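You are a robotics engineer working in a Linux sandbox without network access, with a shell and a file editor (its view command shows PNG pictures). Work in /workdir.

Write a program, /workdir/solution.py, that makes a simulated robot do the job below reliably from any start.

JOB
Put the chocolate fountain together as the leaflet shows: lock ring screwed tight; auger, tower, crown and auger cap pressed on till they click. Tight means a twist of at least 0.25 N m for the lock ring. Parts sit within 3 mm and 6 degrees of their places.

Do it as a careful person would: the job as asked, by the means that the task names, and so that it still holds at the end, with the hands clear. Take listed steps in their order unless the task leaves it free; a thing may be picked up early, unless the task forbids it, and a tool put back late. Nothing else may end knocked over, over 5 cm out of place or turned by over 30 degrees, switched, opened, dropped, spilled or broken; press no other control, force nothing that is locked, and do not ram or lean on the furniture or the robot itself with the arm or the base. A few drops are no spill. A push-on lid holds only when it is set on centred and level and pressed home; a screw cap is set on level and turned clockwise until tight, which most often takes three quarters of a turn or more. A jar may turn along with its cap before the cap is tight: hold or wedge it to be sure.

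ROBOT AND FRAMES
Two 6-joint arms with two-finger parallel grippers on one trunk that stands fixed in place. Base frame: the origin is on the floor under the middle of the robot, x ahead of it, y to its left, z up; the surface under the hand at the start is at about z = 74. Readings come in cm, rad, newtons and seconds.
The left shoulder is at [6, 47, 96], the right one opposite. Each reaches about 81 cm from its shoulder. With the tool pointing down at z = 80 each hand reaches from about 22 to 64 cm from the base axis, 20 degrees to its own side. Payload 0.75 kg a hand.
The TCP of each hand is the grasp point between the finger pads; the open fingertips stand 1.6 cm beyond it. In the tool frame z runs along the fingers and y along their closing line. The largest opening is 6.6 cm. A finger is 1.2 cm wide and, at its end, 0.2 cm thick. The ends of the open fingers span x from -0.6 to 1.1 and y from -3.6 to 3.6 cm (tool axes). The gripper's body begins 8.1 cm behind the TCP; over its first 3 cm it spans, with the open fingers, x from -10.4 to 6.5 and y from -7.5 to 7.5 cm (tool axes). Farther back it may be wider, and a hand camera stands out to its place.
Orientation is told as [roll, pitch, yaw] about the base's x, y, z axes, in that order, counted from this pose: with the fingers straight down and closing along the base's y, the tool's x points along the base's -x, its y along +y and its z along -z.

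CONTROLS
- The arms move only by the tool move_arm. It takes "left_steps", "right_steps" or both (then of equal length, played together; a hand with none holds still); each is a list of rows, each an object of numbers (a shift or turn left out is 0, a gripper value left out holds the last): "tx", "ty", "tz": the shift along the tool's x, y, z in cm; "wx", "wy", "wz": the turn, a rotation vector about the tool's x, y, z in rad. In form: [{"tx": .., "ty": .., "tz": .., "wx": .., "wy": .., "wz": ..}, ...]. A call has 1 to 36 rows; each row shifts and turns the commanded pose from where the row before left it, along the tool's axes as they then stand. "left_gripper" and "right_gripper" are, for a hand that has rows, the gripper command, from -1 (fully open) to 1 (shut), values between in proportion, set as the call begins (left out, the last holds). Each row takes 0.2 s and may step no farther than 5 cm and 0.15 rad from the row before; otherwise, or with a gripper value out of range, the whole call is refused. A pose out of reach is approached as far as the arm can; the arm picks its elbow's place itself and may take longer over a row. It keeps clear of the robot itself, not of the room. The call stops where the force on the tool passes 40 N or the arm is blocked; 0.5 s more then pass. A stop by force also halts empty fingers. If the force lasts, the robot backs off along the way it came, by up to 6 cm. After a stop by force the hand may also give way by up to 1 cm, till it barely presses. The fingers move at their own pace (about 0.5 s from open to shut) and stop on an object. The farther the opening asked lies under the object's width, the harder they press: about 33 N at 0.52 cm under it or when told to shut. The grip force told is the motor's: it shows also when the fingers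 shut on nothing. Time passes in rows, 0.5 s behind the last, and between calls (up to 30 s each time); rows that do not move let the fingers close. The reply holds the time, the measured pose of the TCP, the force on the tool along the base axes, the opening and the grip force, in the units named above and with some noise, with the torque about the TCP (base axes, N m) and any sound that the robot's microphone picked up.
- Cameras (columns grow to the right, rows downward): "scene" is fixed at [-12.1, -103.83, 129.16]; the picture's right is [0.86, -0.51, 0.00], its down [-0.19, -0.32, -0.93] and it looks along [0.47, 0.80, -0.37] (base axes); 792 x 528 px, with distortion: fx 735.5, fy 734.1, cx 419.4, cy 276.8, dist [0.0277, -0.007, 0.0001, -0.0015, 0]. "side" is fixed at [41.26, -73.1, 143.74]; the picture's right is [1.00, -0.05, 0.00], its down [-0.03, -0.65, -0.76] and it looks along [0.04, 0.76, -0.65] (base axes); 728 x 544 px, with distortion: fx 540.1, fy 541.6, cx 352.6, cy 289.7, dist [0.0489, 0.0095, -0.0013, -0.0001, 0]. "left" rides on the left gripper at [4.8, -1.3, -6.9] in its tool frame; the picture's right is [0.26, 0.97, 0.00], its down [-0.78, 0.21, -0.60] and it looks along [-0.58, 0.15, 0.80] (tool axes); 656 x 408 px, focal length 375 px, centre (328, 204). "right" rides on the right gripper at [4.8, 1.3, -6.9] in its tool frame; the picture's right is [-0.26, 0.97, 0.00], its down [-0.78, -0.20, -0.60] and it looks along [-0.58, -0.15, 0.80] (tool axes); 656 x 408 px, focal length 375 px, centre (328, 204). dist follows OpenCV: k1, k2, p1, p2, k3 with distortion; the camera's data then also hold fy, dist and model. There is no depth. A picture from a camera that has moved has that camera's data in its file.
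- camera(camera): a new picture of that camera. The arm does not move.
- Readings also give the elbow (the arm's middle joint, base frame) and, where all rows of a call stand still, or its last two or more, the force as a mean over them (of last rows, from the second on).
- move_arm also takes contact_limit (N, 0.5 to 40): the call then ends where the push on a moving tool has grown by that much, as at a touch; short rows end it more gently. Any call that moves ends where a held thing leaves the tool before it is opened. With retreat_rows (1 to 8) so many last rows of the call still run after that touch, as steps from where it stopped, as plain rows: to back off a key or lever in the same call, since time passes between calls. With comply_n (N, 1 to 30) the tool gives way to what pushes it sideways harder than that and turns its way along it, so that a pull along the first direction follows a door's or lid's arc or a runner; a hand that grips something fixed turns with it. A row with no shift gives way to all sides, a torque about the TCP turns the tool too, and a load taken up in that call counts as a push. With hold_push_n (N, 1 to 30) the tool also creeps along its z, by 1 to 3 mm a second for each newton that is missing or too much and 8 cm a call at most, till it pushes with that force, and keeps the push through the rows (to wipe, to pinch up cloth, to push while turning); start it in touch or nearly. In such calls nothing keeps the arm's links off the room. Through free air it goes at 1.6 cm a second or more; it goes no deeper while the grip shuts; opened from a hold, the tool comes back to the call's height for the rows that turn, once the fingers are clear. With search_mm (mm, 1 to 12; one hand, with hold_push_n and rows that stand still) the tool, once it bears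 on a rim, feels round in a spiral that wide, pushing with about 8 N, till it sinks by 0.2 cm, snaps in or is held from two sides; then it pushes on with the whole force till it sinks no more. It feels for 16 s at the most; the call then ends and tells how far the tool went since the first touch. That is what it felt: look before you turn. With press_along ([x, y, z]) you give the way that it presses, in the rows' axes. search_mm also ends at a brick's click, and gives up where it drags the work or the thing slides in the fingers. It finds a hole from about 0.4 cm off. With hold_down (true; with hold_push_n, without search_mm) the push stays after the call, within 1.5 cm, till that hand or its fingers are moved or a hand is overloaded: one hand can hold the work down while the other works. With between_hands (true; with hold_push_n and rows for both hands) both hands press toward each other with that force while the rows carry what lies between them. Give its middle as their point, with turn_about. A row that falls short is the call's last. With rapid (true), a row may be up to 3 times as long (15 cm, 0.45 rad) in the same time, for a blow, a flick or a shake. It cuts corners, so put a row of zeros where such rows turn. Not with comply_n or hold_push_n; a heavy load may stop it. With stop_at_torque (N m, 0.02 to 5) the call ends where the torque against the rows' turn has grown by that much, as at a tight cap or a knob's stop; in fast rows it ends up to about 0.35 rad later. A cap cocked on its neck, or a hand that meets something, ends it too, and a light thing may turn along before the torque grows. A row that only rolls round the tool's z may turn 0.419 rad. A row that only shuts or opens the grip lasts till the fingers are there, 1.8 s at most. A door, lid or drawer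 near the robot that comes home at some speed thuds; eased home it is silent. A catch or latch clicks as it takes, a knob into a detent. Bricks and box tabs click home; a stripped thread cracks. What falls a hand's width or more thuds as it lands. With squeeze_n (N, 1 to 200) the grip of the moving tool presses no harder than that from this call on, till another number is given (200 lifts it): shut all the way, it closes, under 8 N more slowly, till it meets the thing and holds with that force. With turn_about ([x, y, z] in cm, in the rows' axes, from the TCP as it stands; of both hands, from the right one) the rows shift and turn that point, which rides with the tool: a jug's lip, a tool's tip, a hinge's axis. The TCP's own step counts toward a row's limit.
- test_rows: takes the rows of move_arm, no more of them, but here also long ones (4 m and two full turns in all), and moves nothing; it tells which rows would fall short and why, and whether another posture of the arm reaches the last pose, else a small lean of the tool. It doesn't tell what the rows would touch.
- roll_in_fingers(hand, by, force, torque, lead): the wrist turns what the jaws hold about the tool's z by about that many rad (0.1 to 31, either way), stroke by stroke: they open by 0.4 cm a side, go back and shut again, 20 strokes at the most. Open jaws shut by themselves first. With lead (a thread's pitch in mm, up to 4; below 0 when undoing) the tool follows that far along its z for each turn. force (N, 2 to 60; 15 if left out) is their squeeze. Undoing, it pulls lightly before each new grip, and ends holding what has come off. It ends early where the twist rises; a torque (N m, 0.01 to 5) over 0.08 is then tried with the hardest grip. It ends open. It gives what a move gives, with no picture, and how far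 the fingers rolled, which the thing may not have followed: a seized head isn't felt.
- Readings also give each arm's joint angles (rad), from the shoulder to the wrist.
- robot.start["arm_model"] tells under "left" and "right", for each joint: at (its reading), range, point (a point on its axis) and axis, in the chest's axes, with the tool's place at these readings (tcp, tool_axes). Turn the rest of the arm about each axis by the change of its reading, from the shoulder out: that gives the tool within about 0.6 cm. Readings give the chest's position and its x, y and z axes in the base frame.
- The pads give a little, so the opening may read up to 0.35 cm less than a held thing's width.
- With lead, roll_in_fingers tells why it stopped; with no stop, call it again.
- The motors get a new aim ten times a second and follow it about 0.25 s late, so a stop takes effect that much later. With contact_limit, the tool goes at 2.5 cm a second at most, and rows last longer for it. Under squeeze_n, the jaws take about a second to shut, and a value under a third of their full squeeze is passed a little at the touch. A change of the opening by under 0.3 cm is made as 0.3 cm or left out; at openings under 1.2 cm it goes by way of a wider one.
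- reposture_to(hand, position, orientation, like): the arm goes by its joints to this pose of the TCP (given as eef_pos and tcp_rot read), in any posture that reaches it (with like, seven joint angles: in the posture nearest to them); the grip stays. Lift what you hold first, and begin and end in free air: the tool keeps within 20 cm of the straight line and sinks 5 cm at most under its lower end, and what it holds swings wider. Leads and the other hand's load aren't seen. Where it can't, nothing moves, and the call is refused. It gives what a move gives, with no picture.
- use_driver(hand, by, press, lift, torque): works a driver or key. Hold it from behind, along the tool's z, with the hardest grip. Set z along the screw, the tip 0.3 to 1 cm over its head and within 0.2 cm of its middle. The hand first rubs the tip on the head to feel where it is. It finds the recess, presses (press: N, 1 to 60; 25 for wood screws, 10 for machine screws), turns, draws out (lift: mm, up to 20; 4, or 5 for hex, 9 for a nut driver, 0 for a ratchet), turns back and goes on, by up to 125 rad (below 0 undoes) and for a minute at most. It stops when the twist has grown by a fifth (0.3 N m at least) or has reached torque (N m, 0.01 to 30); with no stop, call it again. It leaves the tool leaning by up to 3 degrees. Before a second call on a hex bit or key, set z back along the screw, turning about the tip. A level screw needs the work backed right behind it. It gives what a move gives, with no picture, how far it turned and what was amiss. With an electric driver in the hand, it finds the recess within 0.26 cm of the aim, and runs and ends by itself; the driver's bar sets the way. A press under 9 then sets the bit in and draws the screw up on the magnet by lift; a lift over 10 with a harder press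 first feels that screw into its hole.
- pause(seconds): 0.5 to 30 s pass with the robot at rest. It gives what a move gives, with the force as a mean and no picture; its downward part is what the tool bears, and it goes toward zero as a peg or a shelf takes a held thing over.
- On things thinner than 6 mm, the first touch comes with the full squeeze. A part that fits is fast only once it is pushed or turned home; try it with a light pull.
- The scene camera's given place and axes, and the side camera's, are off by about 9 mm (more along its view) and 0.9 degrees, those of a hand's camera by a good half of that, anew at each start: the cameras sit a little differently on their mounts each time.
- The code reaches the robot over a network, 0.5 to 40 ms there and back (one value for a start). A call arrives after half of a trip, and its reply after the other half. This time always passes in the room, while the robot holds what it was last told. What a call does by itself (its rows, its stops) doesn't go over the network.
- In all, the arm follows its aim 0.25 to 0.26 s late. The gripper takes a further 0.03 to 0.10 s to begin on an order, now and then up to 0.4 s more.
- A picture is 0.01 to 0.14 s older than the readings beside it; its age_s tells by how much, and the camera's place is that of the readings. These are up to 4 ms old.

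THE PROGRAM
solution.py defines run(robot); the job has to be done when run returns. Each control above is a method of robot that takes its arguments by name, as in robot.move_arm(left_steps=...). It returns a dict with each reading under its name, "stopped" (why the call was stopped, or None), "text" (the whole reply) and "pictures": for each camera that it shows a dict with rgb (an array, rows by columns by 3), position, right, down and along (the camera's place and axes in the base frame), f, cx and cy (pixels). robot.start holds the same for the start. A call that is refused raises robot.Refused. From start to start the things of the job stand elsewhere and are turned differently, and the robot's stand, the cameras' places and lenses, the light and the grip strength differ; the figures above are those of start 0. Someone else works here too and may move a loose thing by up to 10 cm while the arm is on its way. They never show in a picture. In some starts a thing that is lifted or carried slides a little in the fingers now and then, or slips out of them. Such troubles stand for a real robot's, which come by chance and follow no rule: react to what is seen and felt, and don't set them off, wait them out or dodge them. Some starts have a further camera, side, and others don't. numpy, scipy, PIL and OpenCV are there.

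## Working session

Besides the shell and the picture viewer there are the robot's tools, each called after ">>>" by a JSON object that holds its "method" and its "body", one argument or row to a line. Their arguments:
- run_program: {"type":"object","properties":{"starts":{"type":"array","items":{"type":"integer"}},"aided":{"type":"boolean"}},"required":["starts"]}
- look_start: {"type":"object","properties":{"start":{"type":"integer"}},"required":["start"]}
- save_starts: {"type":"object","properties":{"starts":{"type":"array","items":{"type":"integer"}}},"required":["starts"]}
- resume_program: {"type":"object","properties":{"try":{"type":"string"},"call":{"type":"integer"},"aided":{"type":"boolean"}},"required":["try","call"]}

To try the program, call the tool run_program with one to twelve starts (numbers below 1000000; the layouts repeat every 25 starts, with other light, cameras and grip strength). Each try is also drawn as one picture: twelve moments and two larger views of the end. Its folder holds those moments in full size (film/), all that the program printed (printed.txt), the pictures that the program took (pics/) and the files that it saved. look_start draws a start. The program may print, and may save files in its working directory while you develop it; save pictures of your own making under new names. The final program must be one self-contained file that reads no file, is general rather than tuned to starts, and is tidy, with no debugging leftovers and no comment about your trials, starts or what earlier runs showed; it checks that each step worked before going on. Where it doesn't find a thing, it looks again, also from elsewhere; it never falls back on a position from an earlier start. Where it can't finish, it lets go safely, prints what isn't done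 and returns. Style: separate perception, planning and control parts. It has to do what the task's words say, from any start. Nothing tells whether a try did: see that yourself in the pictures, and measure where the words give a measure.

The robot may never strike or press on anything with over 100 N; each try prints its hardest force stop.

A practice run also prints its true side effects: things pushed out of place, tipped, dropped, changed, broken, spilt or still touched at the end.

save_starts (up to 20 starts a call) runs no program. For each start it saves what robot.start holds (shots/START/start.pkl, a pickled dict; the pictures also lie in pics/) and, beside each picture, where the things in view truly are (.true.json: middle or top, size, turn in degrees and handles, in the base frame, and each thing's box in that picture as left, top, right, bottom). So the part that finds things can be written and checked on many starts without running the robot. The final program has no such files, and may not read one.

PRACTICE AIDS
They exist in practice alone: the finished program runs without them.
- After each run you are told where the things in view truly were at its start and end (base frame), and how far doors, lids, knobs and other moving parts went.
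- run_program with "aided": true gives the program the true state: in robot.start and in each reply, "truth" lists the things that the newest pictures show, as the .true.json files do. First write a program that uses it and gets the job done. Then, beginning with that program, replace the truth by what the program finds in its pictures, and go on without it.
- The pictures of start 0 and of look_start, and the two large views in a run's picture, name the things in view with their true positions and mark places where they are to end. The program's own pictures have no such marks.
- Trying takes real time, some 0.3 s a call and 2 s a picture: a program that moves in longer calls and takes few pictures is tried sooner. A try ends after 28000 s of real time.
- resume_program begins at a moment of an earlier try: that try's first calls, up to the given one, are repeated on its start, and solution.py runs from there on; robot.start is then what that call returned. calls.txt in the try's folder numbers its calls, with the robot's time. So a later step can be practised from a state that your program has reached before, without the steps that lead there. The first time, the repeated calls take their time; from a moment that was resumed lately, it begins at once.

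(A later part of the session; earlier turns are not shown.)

```bash
cd /workdir; ls; ls dev src; wc -l src/*; cat dev/build.py; grep -n "report" src/*.py dev/rec.py dev/tools.py
```

```text
dev
pics
runs
shots
solution.py
src
src_v1
src_v2
src_v3
src_v4
src_v5
start0
dev:
_sol.py
a1.py
a2.py
a3.py
a4.py
a5.py
basemove.py
bench.py
bench_new.pkl
bench_old.pkl
build.py
bundle.py
capv.py
carry.py
colstat.py
cover.py
d1.py
d2.py
d3.py
d4.py
d5.py
d6.py
d7.py
d8.py
d9.py
data.py
drop.py
e1.py
e2.py
e3.py
e4.py
e5.py
ed.py
fingerfit.py
fingers.pkl
g1.py
g2.py
g3.py
g4.py
g5.py
j1.py
j2.py
j3.py
j4.py
j5.py
kin1.py
kin2.py
kit.py
moves.pkl
off.py
ov0.png
ov1.png
ov2.py
ov3.py
overview.py
p1.py
p2.py
pics.py
rec.py
replay.py
res.sh
resume.py
s1.py
sheet.py
show.sh
sum.sh
t1.py
t2.py
t3.py
t4.py
t5.py
t_route.py
t_str.py
tools.py
v.png
v2.png
v3.png
vis.py
x1.py
x2.py
x3.py
x4.py

src:
1_base.py
2_perception.py
3_planning.py
4_control.py
5_job.py
   361 src/1_base.py
   757 src/2_perception.py
   402 src/3_planning.py
   217 src/4_control.py
   526 src/5_job.py
  2263 total
import glob,sys
def build(extra=()):
    s=''.join(open(f).read() for f in sorted(glob.glob('/workdir/src/*.py')))
    return s+''.join('\n\n'+open(f).read() for f in extra)
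if __name__=='__main__':
    open('/workdir/solution.py','w').write(build(sys.argv[1:]))
src/2_perception.py:562:        self.report(view, name, fit)
src/2_perception.py:571:    def report(self, view, name, fit):
src/2_perception.py:670:        self.report(view, name + " on fountain", fit)
src/2_perception.py:718:        self.report(view, name + " spotted %.2f" % merit, fit)
dev/rec.py:43:Scene.report=lambda s,v,n,f: log(f'{n}:{f.quality:.2f}/{f.count}',end=' ')
dev/tools.py:78:        sc.report=lambda v,n,f: print(f'{n}:{f.quality:.2f}/{f.count}',end=' '); return sc
```

```bash
cd /workdir; cat src/1_base.py
```

```text
"""Puts the chocolate fountain together with two arms.

Perception  fits the parts' outlines to the hand cameras' pictures. One Kalman filter holds
            the parts' poses and the errors of both arms, which it learns along the way.
Planning    picks grasps, viewpoints and paths that are in reach and clear of everything.
Control     moves the soft arms joint by joint against their friction, and presses.
Job         goes through the leaflet's steps and checks each before it begins the next.

Lengths are in cm, angles in rad, and poses are 4 x 4 matrices in the base frame.
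"""
import copy
import heapq
import itertools
from dataclasses import dataclass

import cv2
import numpy as np
from scipy.ndimage import distance_transform_edt, grey_closing, grey_opening
from scipy.spatial import cKDTree
from scipy.spatial.transform import Rotation

TABLE = 74.0
HANDS = ("left", "right")
SIDE = {"left": 1.0, "right": -1.0}
OTHER = {"left": "right", "right": "left"}
X, Y, Z = np.eye(3)
DOWNWARD = np.diag([-1.0, 1.0, -1.0])
DEG = np.pi / 180


class Setback(Exception):
    """A step went wrong in a way that a fresh attempt may mend."""


# ======================================================================================
# Geometry
# ======================================================================================

def norm(v):
    return float(np.linalg.norm(v))


def unit(v):
    return np.asarray(v, float) / np.linalg.norm(v, axis=-1, keepdims=True)


def skew(v):
    return np.array([[0, -v[2], v[1]], [v[2], 0, -v[0]], [-v[1], v[0], 0]])


def rotation(vector):
    return cv2.Rodrigues(np.asarray(vector, float))[0]


def rotation_vector(matrix):
    return Rotation.from_matrix(matrix).as_rotvec()


def rotation_onto(a, b):
    """The smallest rotation that takes direction a to direction b."""
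    axis = skew(a) @ b
    if norm(axis) < 1e-9:
        return np.eye(3) if a @ b > 0 else rotation(np.pi * unit(skew(a) @ [0.6, 0.8, 0.1]))
    return rotation(unit(axis) * np.arctan2(norm(axis), a @ b))


def frame(position=(0, 0, 0), axes=np.eye(3)):
    pose = np.eye(4)
    pose[:3, :3], pose[:3, 3] = axes, position
    return pose


def inverse(pose):
    return frame(-pose[:3, 3] @ pose[:3, :3], pose[:3, :3].T)


def apply(pose, points):
    return np.asarray(points) @ pose[:3, :3].T + pose[:3, 3]


def shifted(pose, shift):
    return frame(pose[:3, 3] + shift, pose[:3, :3])


def nudged(pose, change):
    """The pose shifted by change[:3] and turned about its own origin by change[3:]."""
    return frame(pose[:3, 3] + change[:3], rotation(change[3:]) @ pose[:3, :3])


def difference(pose, other):
    """The change that takes other to pose."""
    return np.r_[pose[:3, 3] - other[:3, 3], rotation_vector(pose[:3, :3] @ other[:3, :3].T)]


def upright_on(goal, pose):
    """The goal, turned about its own z axis so as to be nearest to a pose."""
    return frame(goal[:3, 3], rotation_onto(pose[:3, 2], goal[:3, 2]) @ pose[:3, :3])


def leaning(azimuth, tilt):
    """Tool axes that lean from straight down toward an azimuth, the hand camera underneath."""
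    return rotation(azimuth * Z) @ rotation(-tilt * Y) @ DOWNWARD


def circles(outline, count):
    """Points on the circles that (radius, height) pairs sweep about the z axis."""
    angle = np.arange(count) * 2 * np.pi / count
    return np.array([(r * np.cos(a), r * np.sin(a), z) for r, z in outline for a in angle])


# ======================================================================================
# The parts
# ======================================================================================

class Shape:
    """A turned part. Its outline runs clockwise as (radius, height, shows as a crease)."""

    CELL = 0.1
    PHASES = (0.0,)

    def __init__(self, colour, outline, bulk=0.0):
        outline = np.array(outline, float)
        self.colour, self.bulk = colour, bulk
        self.corners, self.creases = outline[:, :2], outline[:, 2] > 0
        self.sides = np.roll(self.corners, -1, 0) - self.corners
        self.normals = unit(self.sides[:, ::-1] * [-1, 1])
        self.radius, self.height = self.corners.max(0)
        self.middle, self.end_for_end = Z * self.height / 2, frame(Z * self.height, DOWNWARD)
        self.size = np.hypot(self.radius, self.height / 2)
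        skin = np.array([corner + side * u for corner, side in zip(self.corners, self.sides)
                         for u in np.arange(0, 1, 1.5 / max(norm(side), 1.5))])
        self.surface = circles(skin + [bulk, 0], int(6 + 2 * self.radius))
        areas = np.cumsum(np.linalg.norm(self.sides, axis=1) * (self.corners[:, 0] + self.sides[:, 0] / 2))
        side, u = np.divmod(np.interp(np.arange(0.5, 80) / 80, np.r_[0, areas / areas[-1]], range(len(areas) + 1)), 1)
        side, angle = side.astype(int), np.arange(80) * 2.4
        r, z = (self.corners[side] + u[:, None] * self.sides[side] - 0.12 * self.normals[side]).T
        self.inside = np.c_[r * np.cos(angle), r * np.sin(angle), z]
        self.hull = circles(cv2.convexHull(self.corners.astype(np.float32))[:, 0] + [bulk, 0], 16)
        solid = np.ones((450, 220), np.uint8)
        cv2.fillPoly(solid, [np.round((self.corners + [0, 12]) / self.CELL).astype(np.int32)], 0)
        self.distances = distance_transform_edt(solid) * self.CELL - bulk

    def distance(self, points):
        """Distance from points in the part's frame to the part."""
        column = np.minimum(np.hypot(points[:, 0], points[:, 1]) / self.CELL + 0.5, 219)
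        row = np.clip((points[:, 2] + 12) / self.CELL + 0.5, 0, 449)
        return self.distances[row.astype(int), column.astype(int)]

    def contour(self, eye, spacing):
        """Points and tangents of the silhouettes and creases that face an eye."""
        reach, azimuth = np.hypot(eye[0], eye[1]) + 1e-9, np.arctan2(eye[1], eye[0])
        rows = []
        for i, (r, z) in enumerate(self.corners):
            before, after = self.normals[i - 1], self.normals[i]
            if r > 0:
                angle = np.linspace(0, 2 * np.pi, max(20, int(2 * np.pi * r / spacing)), endpoint=False)
                first, second = (n[0] * (reach * np.cos(angle) - r) + n[1] * (eye[2] - z) > 0
                                 for n in (before, after))
                convex = before[0] * after[1] < before[1] * after[0]
                keep = ((first != second) & convex) | (first & second & self.creases[i])
                rows += [(r, z, a, 0, 0, 1) for a in angle[keep]]
            grazing = (after[0] * r - after[1] * (eye[2] - z)) / (max(after[0], 1e-9) * reach)
            if after[0] > 0.05 and abs(grazing) < 1:
                count = int(norm(self.sides[i]) / spacing)
                rows += [(*(self.corners[i] + self.sides[i] * (k + 0.5) / count),
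                          sign * np.arccos(grazing), after[1], -after[0], 0)
                         for k in range(count) for sign in (1, -1)]
        r, z, angle, outward, upward, around = np.array(rows).reshape(-1, 6).T
        cos, sin = np.cos(angle + azimuth), np.sin(angle + azimuth)
        return (np.c_[r * cos, r * sin, z],
                np.c_[outward * cos - around * sin, outward * sin + around * cos, upward])

    def hides(self, points, eye, skip):
        """Whether the part lies between each point and the eye, all in its frame."""
        length = np.linalg.norm(eye - points, axis=1, keepdims=True)
        ray = (eye - points) / length
        nr, nz = self.normals.T
        level = (self.normals * self.corners).sum(1)
        start, rate = level - nz * points[:, 2:], -nz * ray[:, 2:]
        a = nr ** 2 * (ray[:, :2] ** 2).sum(1)[:, None] - rate ** 2
        b = nr ** 2 * (ray[:, :2] * points[:, :2]).sum(1)[:, None] - start * rate
        c = nr ** 2 * (points[:, :2] ** 2).sum(1)[:, None] - start ** 2
        root = np.sqrt(np.maximum(b * b - a * c, 0))
        hidden = np.zeros(len(points), bool)
        for sign in (1, -1):
            t = (sign * root - b) / np.where(abs(a) < 1e-12, 1e-12, a)
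            r = np.hypot(points[:, :1] + t * ray[:, :1], points[:, 1:2] + t * ray[:, 1:2])
            z = points[:, 2:] + t * ray[:, 2:]
            along = ((r - self.corners[:, 0]) * self.sides[:, 0]
                     + (z - self.corners[:, 1]) * self.sides[:, 1]) / (self.sides ** 2).sum(1)
            hidden |= ((t > skip) & (t < length) & (along >= 0) & (along <= 1)
                       & (abs(nr * r + nz * z - level) < 1e-4)).any(1)
        return hidden


class Auger(Shape):
    """A shaft with a right-handed flight. How it is turned about its axis is tried out at each sight."""

    PHASES = np.arange(6) * np.pi / 3
    SHAFT, RIM, PITCH, THICKNESS, SPAN = 0.42, 0.93, 1.718, 0.1, (1.85, 13.85)

    def contour(self, eye, spacing):
        points, tangents = super().contour(eye, spacing)
        slope = self.PITCH / (2 * np.pi)
        angle = np.arange(*np.divide(self.SPAN, slope), 1.5 * spacing / self.RIM)
        outward = np.c_[np.cos(angle), np.sin(angle), 0 * angle]
        rim, onward = self.RIM * outward + slope * angle[:, None] * Z, np.cross(Z, outward) * self.RIM + slope * Z
        upper = (((eye - rim) * outward).sum(1) > 0) != (((eye - rim) * np.cross(outward, onward)).sum(1) > 0)
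        rim[:, 2] += self.THICKNESS * (upper - 0.5)
        aside = abs(rim @ unit(np.cross(Z, eye) + 1e-9)) > self.SHAFT + 0.05
        return np.vstack([points, rim[aside]]), np.vstack([tangents, unit(onward[aside])])

    def hides(self, points, eye, skip):
        path = points[:, None] + unit(eye - points)[:, None] * np.arange(0.25, 3.5, 0.2)[:, None]
        turns = np.floor(path[..., 2] / self.PITCH - np.unwrap(np.arctan2(path[..., 1], path[..., 0])) / (2 * np.pi))
        within = ((np.hypot(path[..., 0], path[..., 1]) < self.RIM)
                  & (path[..., 2] > self.SPAN[0]) & (path[..., 2] < self.SPAN[1]))
        crossing = (turns[:, 1:] != turns[:, :-1]) & within[:, 1:] & within[:, :-1]
        return super().hides(points, eye, skip) | crossing.any(1)


def tier(bore, collar, height, dome):
    return Shape("steel", [(bore, dome[0][1] - 0.25, 1), (bore, height, 1), (collar, height, 1),
                           (collar, dome[0][1], 1), *[(r, z, 0) for r, z in dome[1:]],
                           (dome[0][0], 0, 1), (dome[0][0] - 0.3, 0, 0)])


SHAPES = {
    "base": Shape("maroon", [(0, 8.7, 0), (0.5, 8.7, 0), (0.5, 9.89, 1), (0.62, 10, 0), (0.97, 10, 1),
                             (1.07, 9.88, 1), (1.07, 8.72, 1), (1.42, 8.72, 0), (1.48, 8.59, 0),
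                             (1.48, 6.17, 1), (5.38, 6.17, 1), (5.38, 5.85, 0), (6.45, 5.53, 0),
                             (6.84, 5.07, 0), (6.98, 4.17, 0), (7.4, 0.52, 0), (7.25, 0, 0), (0, 0, 0)]),
    "basin": Shape("steel", [(1.57, 0, 1), (1.57, 0.41, 1), (5.5, 0.41, 1), (8.53, 2.6, 1),
                             (8.53, 4, 1), (8.8, 4, 1), (8.8, 2.39, 1), (5.52, 0, 1)]),
    "large tier": tier(2.14, 2.51, 3.5, [(6.81, 2.37), (3.3, 2.24), (4.2, 2.0), (5.3, 1.6), (6.2, 0.92)]),
    "medium tier": tier(1.82, 2.19, 3.1, [(5.36, 1.97), (2.8, 1.88), (3.4, 1.7), (4.2, 1.34), (4.92, 0.75)]),
    "small tier": tier(1.5, 1.86, 2.7, [(4.02, 1.6), (2.25, 1.53), (2.7, 1.37), (3.25, 1.06), (3.72, 0.6)]),
    "tower": Shape("steel", [(1.13, 0, 1), (1.13, 13.5, 1), (1.45, 13.46, 1), (1.45, 10.83, 1),
                             (1.76, 10.82, 1), (1.76, 7.54, 1), (2.08, 7.53, 1), (2.08, 4.06, 1),
                             (2.42, 4.05, 1), (2.42, 0, 1)]),
    "crown": Shape("gold", [(1.52, 0, 1), (1.52, 0.96, 0), (1.14, 0.96, 1), (1.14, 1.32, 1), (2.44, 1.82, 1),
                            (2.44, 2.6, 1), (2.68, 2.6, 1), (2.68, 1.7, 1), (1.8, 1.15, 1), (1.8, 0, 1)]),
    "lock ring": Shape("black", [(1.53, 0, 1), (1.53, 1.4, 1), (2.46, 1.4, 1), (2.46, 0, 1)]),
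    "sealing ring": Shape("red", [(1.6, 0, 1), (1.6, 0.8, 1), (2.27, 0.8, 1), (2.27, 0, 1)]),
    "auger cap": Shape("black", [(0, 1.8, 0), (0.99, 1.8, 0), (1.15, 1.69, 0), (1.21, 1.55, 0),
                                 (1.21, 0, 1), (0, 0, 0)]),
    "block": Shape("gold", [(0, 1.8, 0), (3, 1.8, 0), (3, 0, 0), (0, 0, 0)], bulk=1.2),
    "auger": Auger("steel", [(0, 16.6, 0), (0.28, 16.6, 0), (0.38, 16.5, 0), (0.38, 14.3, 0), (0.42, 14, 0),
                             (0.42, 1.8, 0), (0.45, 1.4, 0), (0.45, 0.06, 0), (0.39, 0, 0), (0, 0, 0)], bulk=0.55),
}


# ======================================================================================
# The robot's build
# ======================================================================================

FOCAL, CENTRE, PICTURE = 375.1, np.array([327.5, 203.5]), (408, 656)
OPENING = 6.6
FINGERTIP = 1.6
FINGER_EDGES = np.array([[(-1.94, 0.485, -3.27), (-0.16, -0.012, 1.59)],
                         [(-0.16, -0.01, 1.59), (0.8, -0.015, 1.59)],
                         [(0.805, 0.206, 1.59), (1.583, 1.887, -2.27)]])
FINGER = np.array([[(-0.16, 0, 1.6), (0.8, 0, 1.6), (0.8, 0.2, 1.6), (-0.16, 0.2, 1.6)],
                   [(-2.6, 0.6, -5), (3.2, 0.6, -5), (2.9, 3.0, -5), (-2.0, 3.0, -5)]])


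def slab(x, y, z):
    return np.array([[(x[0], y[0], level), (x[1], y[0], level), (x[1], y[1], level), (x[0], y[1], level)]
                     for level in z], float)


GRIPPER = [slab((-2.6, 3.0), (-6.3, 6.3), (-5, -8)), slab((-2.8, 2.8), (-7.5, 7.5), (-8, -11.3)),
           slab((4.0, 6.5), (-2.6, 2.6), (-6.2, -9.5)), slab((-11, -6), (-2.6, 2.6), (-9.5, -13.6)),
           slab((-6, 3.2), (-3, 3), (-11.3, -14.5)), slab((-3, 3), (-3.2, 3.2), (-14.5, -22))]


def fingers(width):
    return [FINGER * [1, side, 1] + side * Y * width / 2 for side in (1, -1)]


def shell(solid, spacing):
    """Points that cover a solid given as two facing quadrilaterals."""
    def steps(a, b):
        return np.linspace(0, 1, int(norm(a - b) / spacing) + 2)
    points = []
    for u in steps(solid[0, 0], solid[1, 0]):
        a, b, c, d = solid[0] + u * (solid[1] - solid[0])
        points += [a + v * (b - a) + w * (d - a + v * (a - b + c - d))
                   for v in steps(a, b) for w in steps(a, d) if {u, v, w} & {0, 1}]
    return np.array(points)


GRIPPER_POINTS = np.vstack([shell(solid, 2.6) for solid in GRIPPER])
FINGER_POINTS = shell(FINGER, 1.3)


def nominal_mount(hand):
    """The hand camera's pose in the tool's frame, as drawn."""
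    along = unit([-0.577, 0.1528 * SIDE[hand], 0.8023])
    right = unit([0.256 * SIDE[hand], 0.9667, 0])
    return frame([4.8, -1.3 * SIDE[hand], -6.9], np.array([right, np.cross(along, right), along]).T)


class Chain:
    """Kinematics of one arm."""

    UPPER_ARM, FOREARM, HAND = np.array([5.955, 0, 30.0]), 30.0, 19.97
    LOW = np.array([-3.054, -1.815, 0.22, -3.054, -1.83, -3.054])
    HIGH = np.array([3.054, 1.22, 3.1, 3.054, 2.19, 3.054])
    FLANGE = rotation(np.pi / 2 * Y)

    def __init__(self, hand, start):
        self.side = SIDE[hand]
        self.shoulder = np.add(start["chest position"], start["arm_model"][hand]["point"][1])

    def forward(self, q):
        """The tool's pose, and each joint's place and axis."""
        waist = rotation(-self.side * q[0] * Z)
        elbow = self.shoulder + waist @ rotation(q[1] * Y) @ self.UPPER_ARM
        forearm = waist @ rotation((q[1] + q[2] - np.pi / 2) * Y) @ rotation(-self.side * q[3] * X)
        wrist = elbow + forearm[:, 0] * self.FOREARM
        hand = forearm @ rotation(q[4] * Y) @ rotation(-self.side * q[5] * X)
        places = np.array([self.shoulder, self.shoulder, elbow, elbow, wrist, wrist])
        axes = np.array([-self.side * Z, waist[:, 1], waist[:, 1], -self.side * forearm[:, 0],
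                         forearm[:, 1], -self.side * hand[:, 0]])
        return frame(wrist + hand[:, 0] * self.HAND, hand @ self.FLANGE), places, axes

    def jacobian(self, q, point=None):
        pose, places, axes = self.forward(q)
        point = pose[:3, 3] if point is None else point
        return np.vstack([np.cross(axes, point - places).T, axes.T])

    def solutions(self, pose):
        """The joint angles that give a pose, for either way of bending the wrist."""
        wrist = pose[:3, 3] - pose[:3, 2] * self.HAND - self.shoulder
        upper, offset = norm(self.UPPER_ARM), np.arctan2(self.UPPER_ARM[0], self.UPPER_ARM[2])
        cos = (wrist @ wrist - upper ** 2 - self.FOREARM ** 2) / (2 * upper * self.FOREARM)
        if abs(cos) > 1:
            return []
        azimuth, bend = np.arctan2(wrist[1], wrist[0]), np.arccos(cos)
        lift = (np.pi / 2 - np.arctan2(wrist[2], norm(wrist[:2])) - offset
                - np.arctan2(self.FOREARM * np.sin(bend), upper + self.FOREARM * cos))
        forearm = rotation(azimuth * Z) @ rotation((lift + bend + offset - np.pi / 2) * Y)
        m = forearm.T @ pose[:3, :3] @ self.FLANGE.T
        return [np.array([-self.side * azimuth, lift, bend + offset,
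                          -self.side * np.arctan2(s * m[1, 0], -s * m[2, 0]),
                          s * np.arccos(np.clip(m[0, 0], -1, 1)),
                          -self.side * np.arctan2(s * m[0, 1], s * m[0, 2])]) for s in (1, -1)]

    def refined(self, q, pose):
        """Rounded joint readings, made to agree with the finer reading of the tool's pose."""
        scale = np.array([1, 1, 1, 20, 20, 20])
        for _ in range(2):
            jacobian = self.jacobian(q) * scale[:, None]
            error = difference(pose, self.forward(q)[0]) * scale
            q = q + np.linalg.solve(jacobian.T @ jacobian + np.eye(6), jacobian.T @ error)
        return q

    def azimuth(self, point):
        return np.arctan2(point[1] - self.shoulder[1], point[0] - self.shoulder[0])
```

```bash
cd /workdir; sed -n 1,400p src/2_perception.py
```

```text
# ======================================================================================
# Perception
# ======================================================================================

def pixels(points):
    """Where points in the camera's frame lie in its picture."""
    return points[..., :2] / np.maximum(points[..., 2:], 0.2) * FOCAL + CENTRE


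def pixel_jacobian(points, pivot):
    """How those pixels move when the points are shifted, or turned about a pivot."""
    x, y, z = points.T
    shift = FOCAL * np.stack([np.c_[1 / z, 0 * z, -x / z ** 2], np.c_[0 * z, 1 / z, -y / z ** 2]], 1)
    return np.concatenate([shift, np.cross((points - pivot)[:, None], shift)], 2)


def lookup(image, uv):
    """The image's values at pixels; zero outside of it."""
    u, v = np.round(uv[..., 0]).astype(int), np.round(uv[..., 1]).astype(int)
    inside = (u >= 0) & (v >= 0) & (u < PICTURE[1]) & (v < PICTURE[0])
    return image[np.where(inside, v, 0), np.where(inside, u, 0)] * inside


def blur(image, sigma):
    return cv2.GaussianBlur(image, (0, 0), sigma)


class Image:
    """A picture's edges and colours."""

    BINS = 8

    def __init__(self, rgb):
        level = np.log(rgb.astype(np.float32) + 25)
        red, green, blue = np.moveaxis(level, 2, 0)
        self.features = np.dstack([blur(level.mean(2), 0.8), 2 * blur(green - red, 1.1),
                                   2 * blur(green - blue, 1.1)])
        gx, gy = (cv2.Sobel(blur(self.features, 0.8), -1, *order) / 8 for order in ((1, 0), (0, 1)))
        xx, xy, yy = (gx * gx).sum(2), (gx * gy).sum(2), (gy * gy).sum(2)
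        angles = np.arange(self.BINS, dtype=np.float32) * np.float32(np.pi / self.BINS)
        across = np.sqrt([abs(np.cos(a) ** 2 * xx + np.sin(2 * a) * xy + np.sin(a) ** 2 * yy) for a in angles])
        strength = np.maximum(across - np.roll(across, self.BINS // 2, 0), 0)
        self.edges = np.float16(strength / (strength + 0.025))
        self.busy = cv2.dilate(strength.max(0), np.ones((9, 9), np.uint8)) > 0.02
        self.colours = self._colours(rgb)

    def _colours(self, rgb):
        light, over_red, over_blue = np.moveaxis(self.features, 2, 0) / np.array([1, 2, 2])[:, None, None]
        greenness, warmth = over_red + over_blue, over_blue - over_red
        green = (greenness > 0.17) & (abs(warmth) < 0.22) & (light > 4.4)
        if green.sum() < 2000:
            green = light > 4.4
        usual, cast, bright = (np.median(v[green]) if green.any() else 0 for v in (greenness, warmth, light))
        floor = np.where(rgb[..., 1] > 250, 0.07, np.clip(usual - 0.1, 0.11, 0.2))
        table = (greenness > floor) & (abs(warmth - cast) < 0.1) & (light > bright - 0.95)
        table = cv2.morphologyEx(table.astype(np.uint8), cv2.MORPH_OPEN, np.ones((3, 3), np.uint8)) > 0
        warm = warmth - cast > 0.17
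        glare = cv2.morphologyEx(np.uint8(rgb[..., 1] > 250), cv2.MORPH_OPEN, np.ones((11, 11), np.uint8)) > 0
        return {"table": table, "glare": glare, "steel": ~table & ~glare & ~warm & (light > bright - 0.9),
                "black": ~warm & (light < bright - 0.45), "red": warm & (over_red < -0.35),
                "maroon": warm & (over_red < -0.05) & (over_blue < 0.25), "gold": warm & (over_blue > 0.17)}

    def edge_score(self, uv, normals):
        """How well sets of points (last but one axis) lie on edges across their normals."""
        bins = np.round(np.arctan2(normals[:, 1], normals[:, 0]) * self.BINS / np.pi).astype(int) % self.BINS
        u = np.clip(uv[..., 0] + 0.5, 0, PICTURE[1] - 1).astype(int)
        v = np.clip(uv[..., 1] + 0.5, 0, PICTURE[0] - 1).astype(int)
        return self.edges[bins, v, u].mean(-1, dtype=np.float32)

    def nearest_edges(self, uv, normals, width):
        """Offsets along the normals to the likeliest edges, and those edges' strengths."""
        offsets = np.arange(-np.ceil(1.7 * width) - 2, np.ceil(1.7 * width) + 3)
        profile = 0
        for along in (-1.5, 0, 1.5):
            at = np.float32((uv + along * normals[:, ::-1] * [-1, 1])[:, None] + offsets[:, None] * normals[:, None])
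            profile += cv2.remap(self.features, at[..., 0], at[..., 1], cv2.INTER_LINEAR,
                                 borderMode=cv2.BORDER_REPLICATE) / 3
        slope = np.linalg.norm(profile[:, 2:] - profile[:, :-2], axis=2)
        before, peak, after, offsets = slope[:, :-2], slope[:, 1:-1], slope[:, 2:], offsets[2:-2]
        score = (np.minimum(peak, 0.15 + 0.1 * peak) * (peak >= before) * (peak >= after)
                 * np.exp(-0.5 * (offsets / width) ** 2))
        best = np.arange(len(uv)), score.argmax(1)
        fine = 0.5 * (before - after)[best] / ((before - 2 * peak + after)[best] - 1e-9)
        return offsets[best[1]] + np.clip(fine, -0.6, 0.6), peak[best] * (score[best] > 0)


@dataclass
class Fit:
    """A model laid on a picture: its pose in the camera's frame and how well that is known."""
    pose: np.ndarray
    information: np.ndarray
    pull: np.ndarray
    quality: float
    count: int


def fit_edges(trace, start, spread):
    """Moves a model from a start pose, within its spread, onto the edges of pictures.

    trace(pose) gives, for each picture, the model's edge points and tangents in the camera's frame.
    """
    def sample(pose):
        found = []
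        for image, points, tangents in trace(pose):
            jacobian = pixel_jacobian(points, pose[:3, 3])
            along = np.einsum("nij,nj->ni", jacobian[..., :3], tangents) + 1e-9
            normals = unit(along[:, ::-1] * [1, -1])
            found.append((image, pixels(points), normals, jacobian, np.einsum("ni,nij->nj", normals, jacobian),
                          np.maximum(1, 0.035 * FOCAL / points[:, 2])))
        return found if sum(len(item[1]) for item in found) >= 16 else None

    def search(found):
        slopes = np.vstack([item[4] for item in found]) @ root
        _, sizes, directions = np.linalg.svd(slopes / np.sqrt(len(slopes)), full_matrices=False)
        step = max(1.8, (np.prod(np.maximum(6 * sizes[:3], 2)) / 12000) ** (1 / 3))
        grid = np.array(list(itertools.product(*(np.arange(-(3 * s // step), 3 * s // step + 1) * step / s
                                                 for s in sizes[:3] + 1e-9))))
        changes = np.float32(grid @ directions[:3] @ root.T)
        score = -0.004 * (grid ** 2).sum(1)
        for image, uv, normals, jacobian, _, _ in found:
            few = slice(None, None, len(uv) // 90 + 1)
            moves = (changes @ np.float32(jacobian[few]).reshape(-1, 6).T).reshape(len(grid), -1, 2)
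            score += image.edge_score(np.float32(uv[few]) + moves, normals[few]) * len(uv) / len(slopes)
        return changes[score.argmax()].astype(float)

    root = np.linalg.cholesky(spread + 1e-12 * np.eye(6))
    stiffness, change = np.linalg.inv(root @ root.T), np.zeros(6)
    for width in (None, 3, 2, 1.5, 1.2):
        pose = nudged(start, change)
        found = sample(pose)
        if found is None:
            return None
        if width is None:
            change = search(found)
            continue
        slopes, slack = (np.concatenate([item[k] for item in found]) for k in (4, 5))
        offsets, strengths = np.hstack([image.nearest_edges(uv, normals, width * np.sqrt(np.median(slack)))
                                        for image, uv, normals, *_ in found])
        trust = np.minimum(strengths / 0.1, 1) * (strengths > 0.03) * min(2, 160 / len(slopes))
        step = np.zeros(6)
        for _ in range(4):
            weights = trust / (1 + ((slopes @ step - offsets) / (0.4 * width * slack)) ** 2)
            information, pull = slopes.T @ (slopes * weights[:, None]), slopes.T @ (weights * offsets)
            step = np.linalg.solve(information + stiffness, pull - stiffness @ change)
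        change = change + step
    matched = (abs(slopes @ step - offsets) < slack) & (strengths > 0.04)
    return Fit(nudged(start, change), information, pull - information @ step, matched.mean(), len(slopes))


def fit_part(shape, trace, start, spread):
    """Like fit_edges, for a part whose turn about its own axis is unknown and of no interest."""
    if len(shape.PHASES) == 1:
        return fit_edges(trace, start, spread)
    spin = np.r_[0, 0, 0, start[:3, 2]]
    fits = [fit_edges(trace, start @ frame(axes=rotation(phase * Z)), spread + 0.3 ** 2 * np.outer(spin, spin))
            for phase in shape.PHASES]
    fit = max(filter(None, fits), key=lambda fit: fit.quality, default=None)
    if fit:
        spin = np.r_[0, 0, 0, fit.pose[:3, 2]]
        forget = np.eye(6) - np.outer(fit.information @ spin, spin) / (spin @ fit.information @ spin + 1e-6)
        fit.information, fit.pull = forget @ fit.information, forget @ fit.pull
    return fit


def measure_mount(hand, shots):
    """The hand camera's pose in the tool's frame, from the fingers in (image, opening) pairs."""
    def trace(tool):
        for image, width in shots:
            points, tangents = [], []
            for side, (a, b) in itertools.product((1, -1), FINGER_EDGES):
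                a, b = (end * [1, side, 1] + side * Y * width / 2 for end in (a, b))
                along = np.linspace(0.12, 0.88, 8) if norm(b - a) < 2 else np.linspace(0.04, 0.96, 22)
                points.append(a + along[:, None] * (b - a))
                tangents.append(np.tile(unit(b - a), (len(along), 1)))
            points, tangents = apply(tool, np.vstack(points)), np.vstack(tangents) @ tool[:3, :3].T
            inside = (abs(pixels(points) - CENTRE) < CENTRE - 4).all(1)
            yield image, points[inside], tangents[inside]

    nominal = inverse(nominal_mount(hand))
    lever = np.block([[np.eye(3), -skew(nominal[:3, 3])], [np.zeros((3, 3)), np.eye(3)]])
    spread = lever @ np.diag([0.4, 0.4, 0.7, 0.007, 0.007, 0.007]) ** 2 @ lever.T
    starts = [shifted(nominal, [0, 0, depth]) for depth in (0, -1, 1, -2, 2)]
    best = max(filter(None, (fit_edges(trace, start, spread) for start in starts)), key=lambda fit: fit.quality)
    return inverse(best.pose)


class Model:
    """Kalman filter over the errors of both arms and the poses of the parts.

    An arm's errors are its joints' offsets, its foot's shift and tilt, an offset of the tool and
    some play that changes as it moves. A part rides on the table (None), on a hand or on the base.
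    """

    ARM = np.r_[[0.03] * 6, [0.35] * 3, [0.005] * 2, [0.1] * 3, [0.003] * 3, [0.04] * 3, [0.0015] * 3]

    def __init__(self, chains):
        self.chains = chains
        self.mounts = {hand: nominal_mount(hand) for hand in HANDS}
        self.slots = {hand: np.arange(23) + 23 * i for i, hand in enumerate(HANDS)}
        self.slots.update({name: np.arange(6) + 46 + 6 * i for i, name in enumerate(SHAPES)})
        self.state = np.zeros(46 + 6 * len(SHAPES))
        self.covariance = np.zeros((len(self.state),) * 2)
        self.parents, self.anchors, self.joints = {}, {}, {}
        for hand in HANDS:
            self.reset(hand, np.diag(self.ARM ** 2))

    def reset(self, name, covariance):
        slot = self.slots[name]
        self.covariance[slot], self.covariance[:, slot] = 0, 0
        self.loosen(name, covariance)

    def loosen(self, name, covariance):
        self.covariance[np.ix_(self.slots[name], self.slots[name])] += covariance

    def moved_to(self, joints):
        """Takes note of new joint readings; what was known of the play fades with the way gone."""
        for hand, q in joints.items():
            kept = np.exp(-norm(q - self.joints.get(hand, q)) / 0.3)
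            play = self.slots[hand][17:]
            self.state[play] *= kept
            self.covariance[play] *= kept
            self.covariance[:, play] *= kept
            self.loosen(hand, np.diag((1 - kept ** 2) * (self.ARM * np.r_[[0.01] * 17, [1] * 6]) ** 2))
        self.joints = dict(joints)

    def _errors(self, hand):
        e, shoulder = self.state[self.slots[hand]], self.chains[hand].shoulder
        foot = nudged(frame(shoulder), np.r_[e[6:11], 0]) @ frame(-shoulder)
        return e[:6], foot, nudged(frame(), e[11:17] + e[17:])

    def arm(self, hand, q):
        """The tool's true pose and the joints' places at joint readings q."""
        offsets, foot, tool = self._errors(hand)
        pose, places, _ = self.chains[hand].forward(q + offsets)
        return foot @ pose @ tool, apply(foot, places)

    def tool(self, hand):
        return self.arm(hand, self.joints[hand])[0]

    def camera(self, hand):
        return self.tool(hand) @ self.mounts[hand]

    def postures(self, hand, pose):
        """The joint readings within the limits at which the tool truly has a pose."""
        offsets, foot, tool = self._errors(hand)
        found = [q - offsets for q in self.chains[hand].solutions(inverse(foot) @ pose @ inverse(tool))]
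        return [q for q in found if (q > Chain.LOW + 0.03).all() and (q < Chain.HIGH - 0.03).all()]

    def miss(self, hand, q, rider, goal):
        """How far a frame that rides on the tool is from a goal, and how the joints move it, in the goal's axes."""
        pose, back = self.arm(hand, q)[0] @ rider, np.kron(np.eye(2), goal[:3, :3].T)
        slopes = self.chains[hand].jacobian(q + self.state[self.slots[hand][:6]], pose[:3, 3])
        return back @ difference(goal, pose), back @ slopes

    def levers(self, hand, q, point):
        """How the joints, at readings q, move a point of the tool."""
        offsets, _, tool = self._errors(hand)
        chain, q = self.chains[hand], q + offsets
        return chain.jacobian(q, apply(chain.forward(q)[0] @ tool, point))[:3]

    def reach(self, hand, q, rider, goal, roll=None):
        """Joint readings near q that put the rider, or else the tool itself, on the goal; None if there are none.

        With the wrist nearly straight, small turns would swing the forearm's roll wildly. So the tool's axes
        give way a little, and a part, being round, gives way about its own axis.
        """
        weights = 1 / np.array([0.01] * 3 + ([0.04] * 3 if rider is None else [0.001, 0.001, 0.06]))
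        roll, firmness = (q[3], 6) if roll is None else (roll, 2)
        for attempt in range(14):
            error, slopes = self.miss(hand, q, frame() if rider is None else rider, goal)
            if attempt > 5:
                roll, firmness = q[3], 100
            step = np.linalg.lstsq(np.vstack([slopes * weights[:, None], firmness * np.eye(6)[3]]),
                                   np.r_[error * weights, firmness * (roll - q[3])], rcond=None)[0]
            q = q + step * min(1.0, 0.4 / (norm(step) + 1e-9))
            if norm(step) < 0.004:
                within = (q > Chain.LOW + 0.03).all() and (q < Chain.HIGH - 0.03).all()
                return q if within and norm(error[:3]) < 0.4 and norm(error[3:5]) < 0.1 else None
        return None

    def line(self, hand, q, rider, goal, pace):
        """Joint readings that take the rider, or else the tool, straight to the goal in steps of a pace, or None."""
        def pose(q):
            return self.arm(hand, q)[0] @ (frame() if rider is None else rider)

        start, path = pose(q), [q]
        change = difference(goal, start)
        count = int(max(norm(change[:3]), 20 * norm(change[3:])) / pace) + 1
        for k in range(1, count + 1):
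            waypoint = upright_on(nudged(start, change * k / count), nudged(pose(path[-1]), change / count))
            path.append(self.reach(hand, path[-1], rider, waypoint))
            if path[-1] is None:
                return None
        return path[1:]

    def _frame_of(self, parent):
        return frame() if parent is None else self.tool(parent) if parent in HANDS else self.pose(parent)

    def local(self, name):
        return nudged(self.anchors[name], self.state[self.slots[name]])

    def pose(self, name):
        return self._frame_of(self.parents[name]) @ self.local(name)

    def place(self, name, parent, pose, covariance):
        self.parents[name], self.anchors[name] = parent, inverse(self._frame_of(parent)) @ pose
        self.state[self.slots[name]] = 0
        self.reset(name, covariance)

    def held(self, hand):
        return next((name for name, parent in self.parents.items() if parent == hand), None)

    def _twists(self, name):
        """How a hand or a part moves with the state, as twists about the base frame's origin."""
        def about(origin, axes):
            return np.block([[axes, skew(origin) @ axes], [np.zeros((3, 3)), axes]])

        twists = np.zeros((6, len(self.state)))
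        if name in HANDS:
            chain, tool = self.chains[name], self.tool(name)
            q = self.joints[name] + self.state[self.slots[name][:6]]
            at_tool = about(tool[:3, 3], tool[:3, :3])
            twists[:, self.slots[name]] = np.hstack([chain.jacobian(q, np.zeros(3)),
                                                     about(chain.shoulder, np.eye(3))[:, :5], at_tool, at_tool])
        elif name is not None:
            twists += self._twists(self.parents[name])
            twists[:, self.slots[name]] = about(self.pose(name)[:3, 3], self._frame_of(self.parents[name])[:3, :3])
        return twists

    def sight(self, hand, name):
        """A part's pose in a hand camera's frame, and its derivative by the state."""
        camera, pose = self.camera(hand), self.pose(name)
        back = camera[:3, :3].T
        convert = np.block([[back, -back @ skew(pose[:3, 3])], [np.zeros((3, 3)), back]])
        return inverse(camera) @ pose, convert @ (self._twists(name) - self._twists(hand))

    def absorb(self, hand, name, fit, loose, disturbance):
        """Takes a fit in. If it shows a disturbance, first widens the spread of the loose part that has moved."""
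        ray, depth = unit(fit.pose[:3, 3]), norm(fit.pose[:3, 3])
        floor = np.diag([0.008] * 3 + [0.002] * 3) ** 2
        floor[:3, :3] += np.outer(ray, ray) * (0.002 * depth) ** 2
        soften = np.linalg.inv(np.eye(6) + fit.information @ floor)
        information, pull = soften @ fit.information, soften @ fit.pull

        def linearise():
            pose, slopes = self.sight(hand, name)
            return np.r_[pose[:3, 3] - fit.pose[:3, 3], skew(fit.pose[:3, 2]) @ pose[:3, 2]], slopes

        def surprise(spread):
            blend, force = np.eye(6) + information @ spread, pull - information @ error
            return np.linalg.slogdet(blend)[1] - force @ spread @ np.linalg.solve(blend, force)

        error, slopes = linearise()
        spread, own = slopes @ self.covariance @ slopes.T, slopes[:, self.slots[loose]]
        disturbed = surprise(spread) > surprise(spread + own @ disturbance @ own.T) + 8
        if disturbed:
            self.loosen(loose, disturbance)
        before = self.state.copy()
        for _ in range(3):
            error, slopes = linearise()
            gain = self.covariance @ slopes.T
            gain = gain @ np.linalg.inv(np.eye(6) + information @ slopes @ gain)
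            self.state = before + gain @ (pull - information @ (error - slopes @ (self.state - before)))
        self.covariance -= gain @ information @ slopes @ self.covariance
        self.covariance = (self.covariance + self.covariance.T) / 2
        return disturbed


class Terrain:
    """Upper bounds on the height of whatever else stands about, carved out by sights of bare table."""

    CORNER, CELLS, LEVELS = np.array([-10.0, -80.0, TABLE]), (105, 160), 50
    DECK_EDGE, DECK_HEIGHT, NEAR_EDGE = 21.5, 9.5, 28

    def __init__(self):
        self.cells = np.moveaxis(np.indices(self.CELLS), 0, 2) + self.CORNER[:2]
        self.heights = np.full(self.CELLS, float(self.LEVELS))
        x, y = np.moveaxis(self.cells, 2, 0)
        self.heights[(x < self.NEAR_EDGE) & (abs(y) < 61)] = 0
        self.deck = (x < self.DECK_EDGE) * self.DECK_HEIGHT
        self.field = None

    def carve(self, camera, bare):
        bare = cv2.erode(bare.astype(np.uint8), np.ones((3, 3), np.uint8)) > 0
        for level in (0, 1, 2, 3, 4, 5, 6, 8, 10, 13, 16, 20, 24):
            higher = self.heights > level
            points = apply(inverse(camera), np.c_[self.cells[higher], np.full(higher.sum(), TABLE + level)])
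            free = lookup(bare, pixels(points)) & (points[:, 2] > 1)
            self.heights[higher] = np.where(free, level, self.heights[higher])
        self.field = None

    def clear_around(self, points, reach=3, height=0):
        """Takes it that nothing within a reach of some points stands higher than a height."""
        near = cKDTree(points[:, :2]).query(self.cells, distance_upper_bound=reach)[0] < reach
        self.heights[near], self.field = np.minimum(self.heights[near], height), None

    def distance(self, points):
        if self.field is None:
            heights = self.heights.copy()
```

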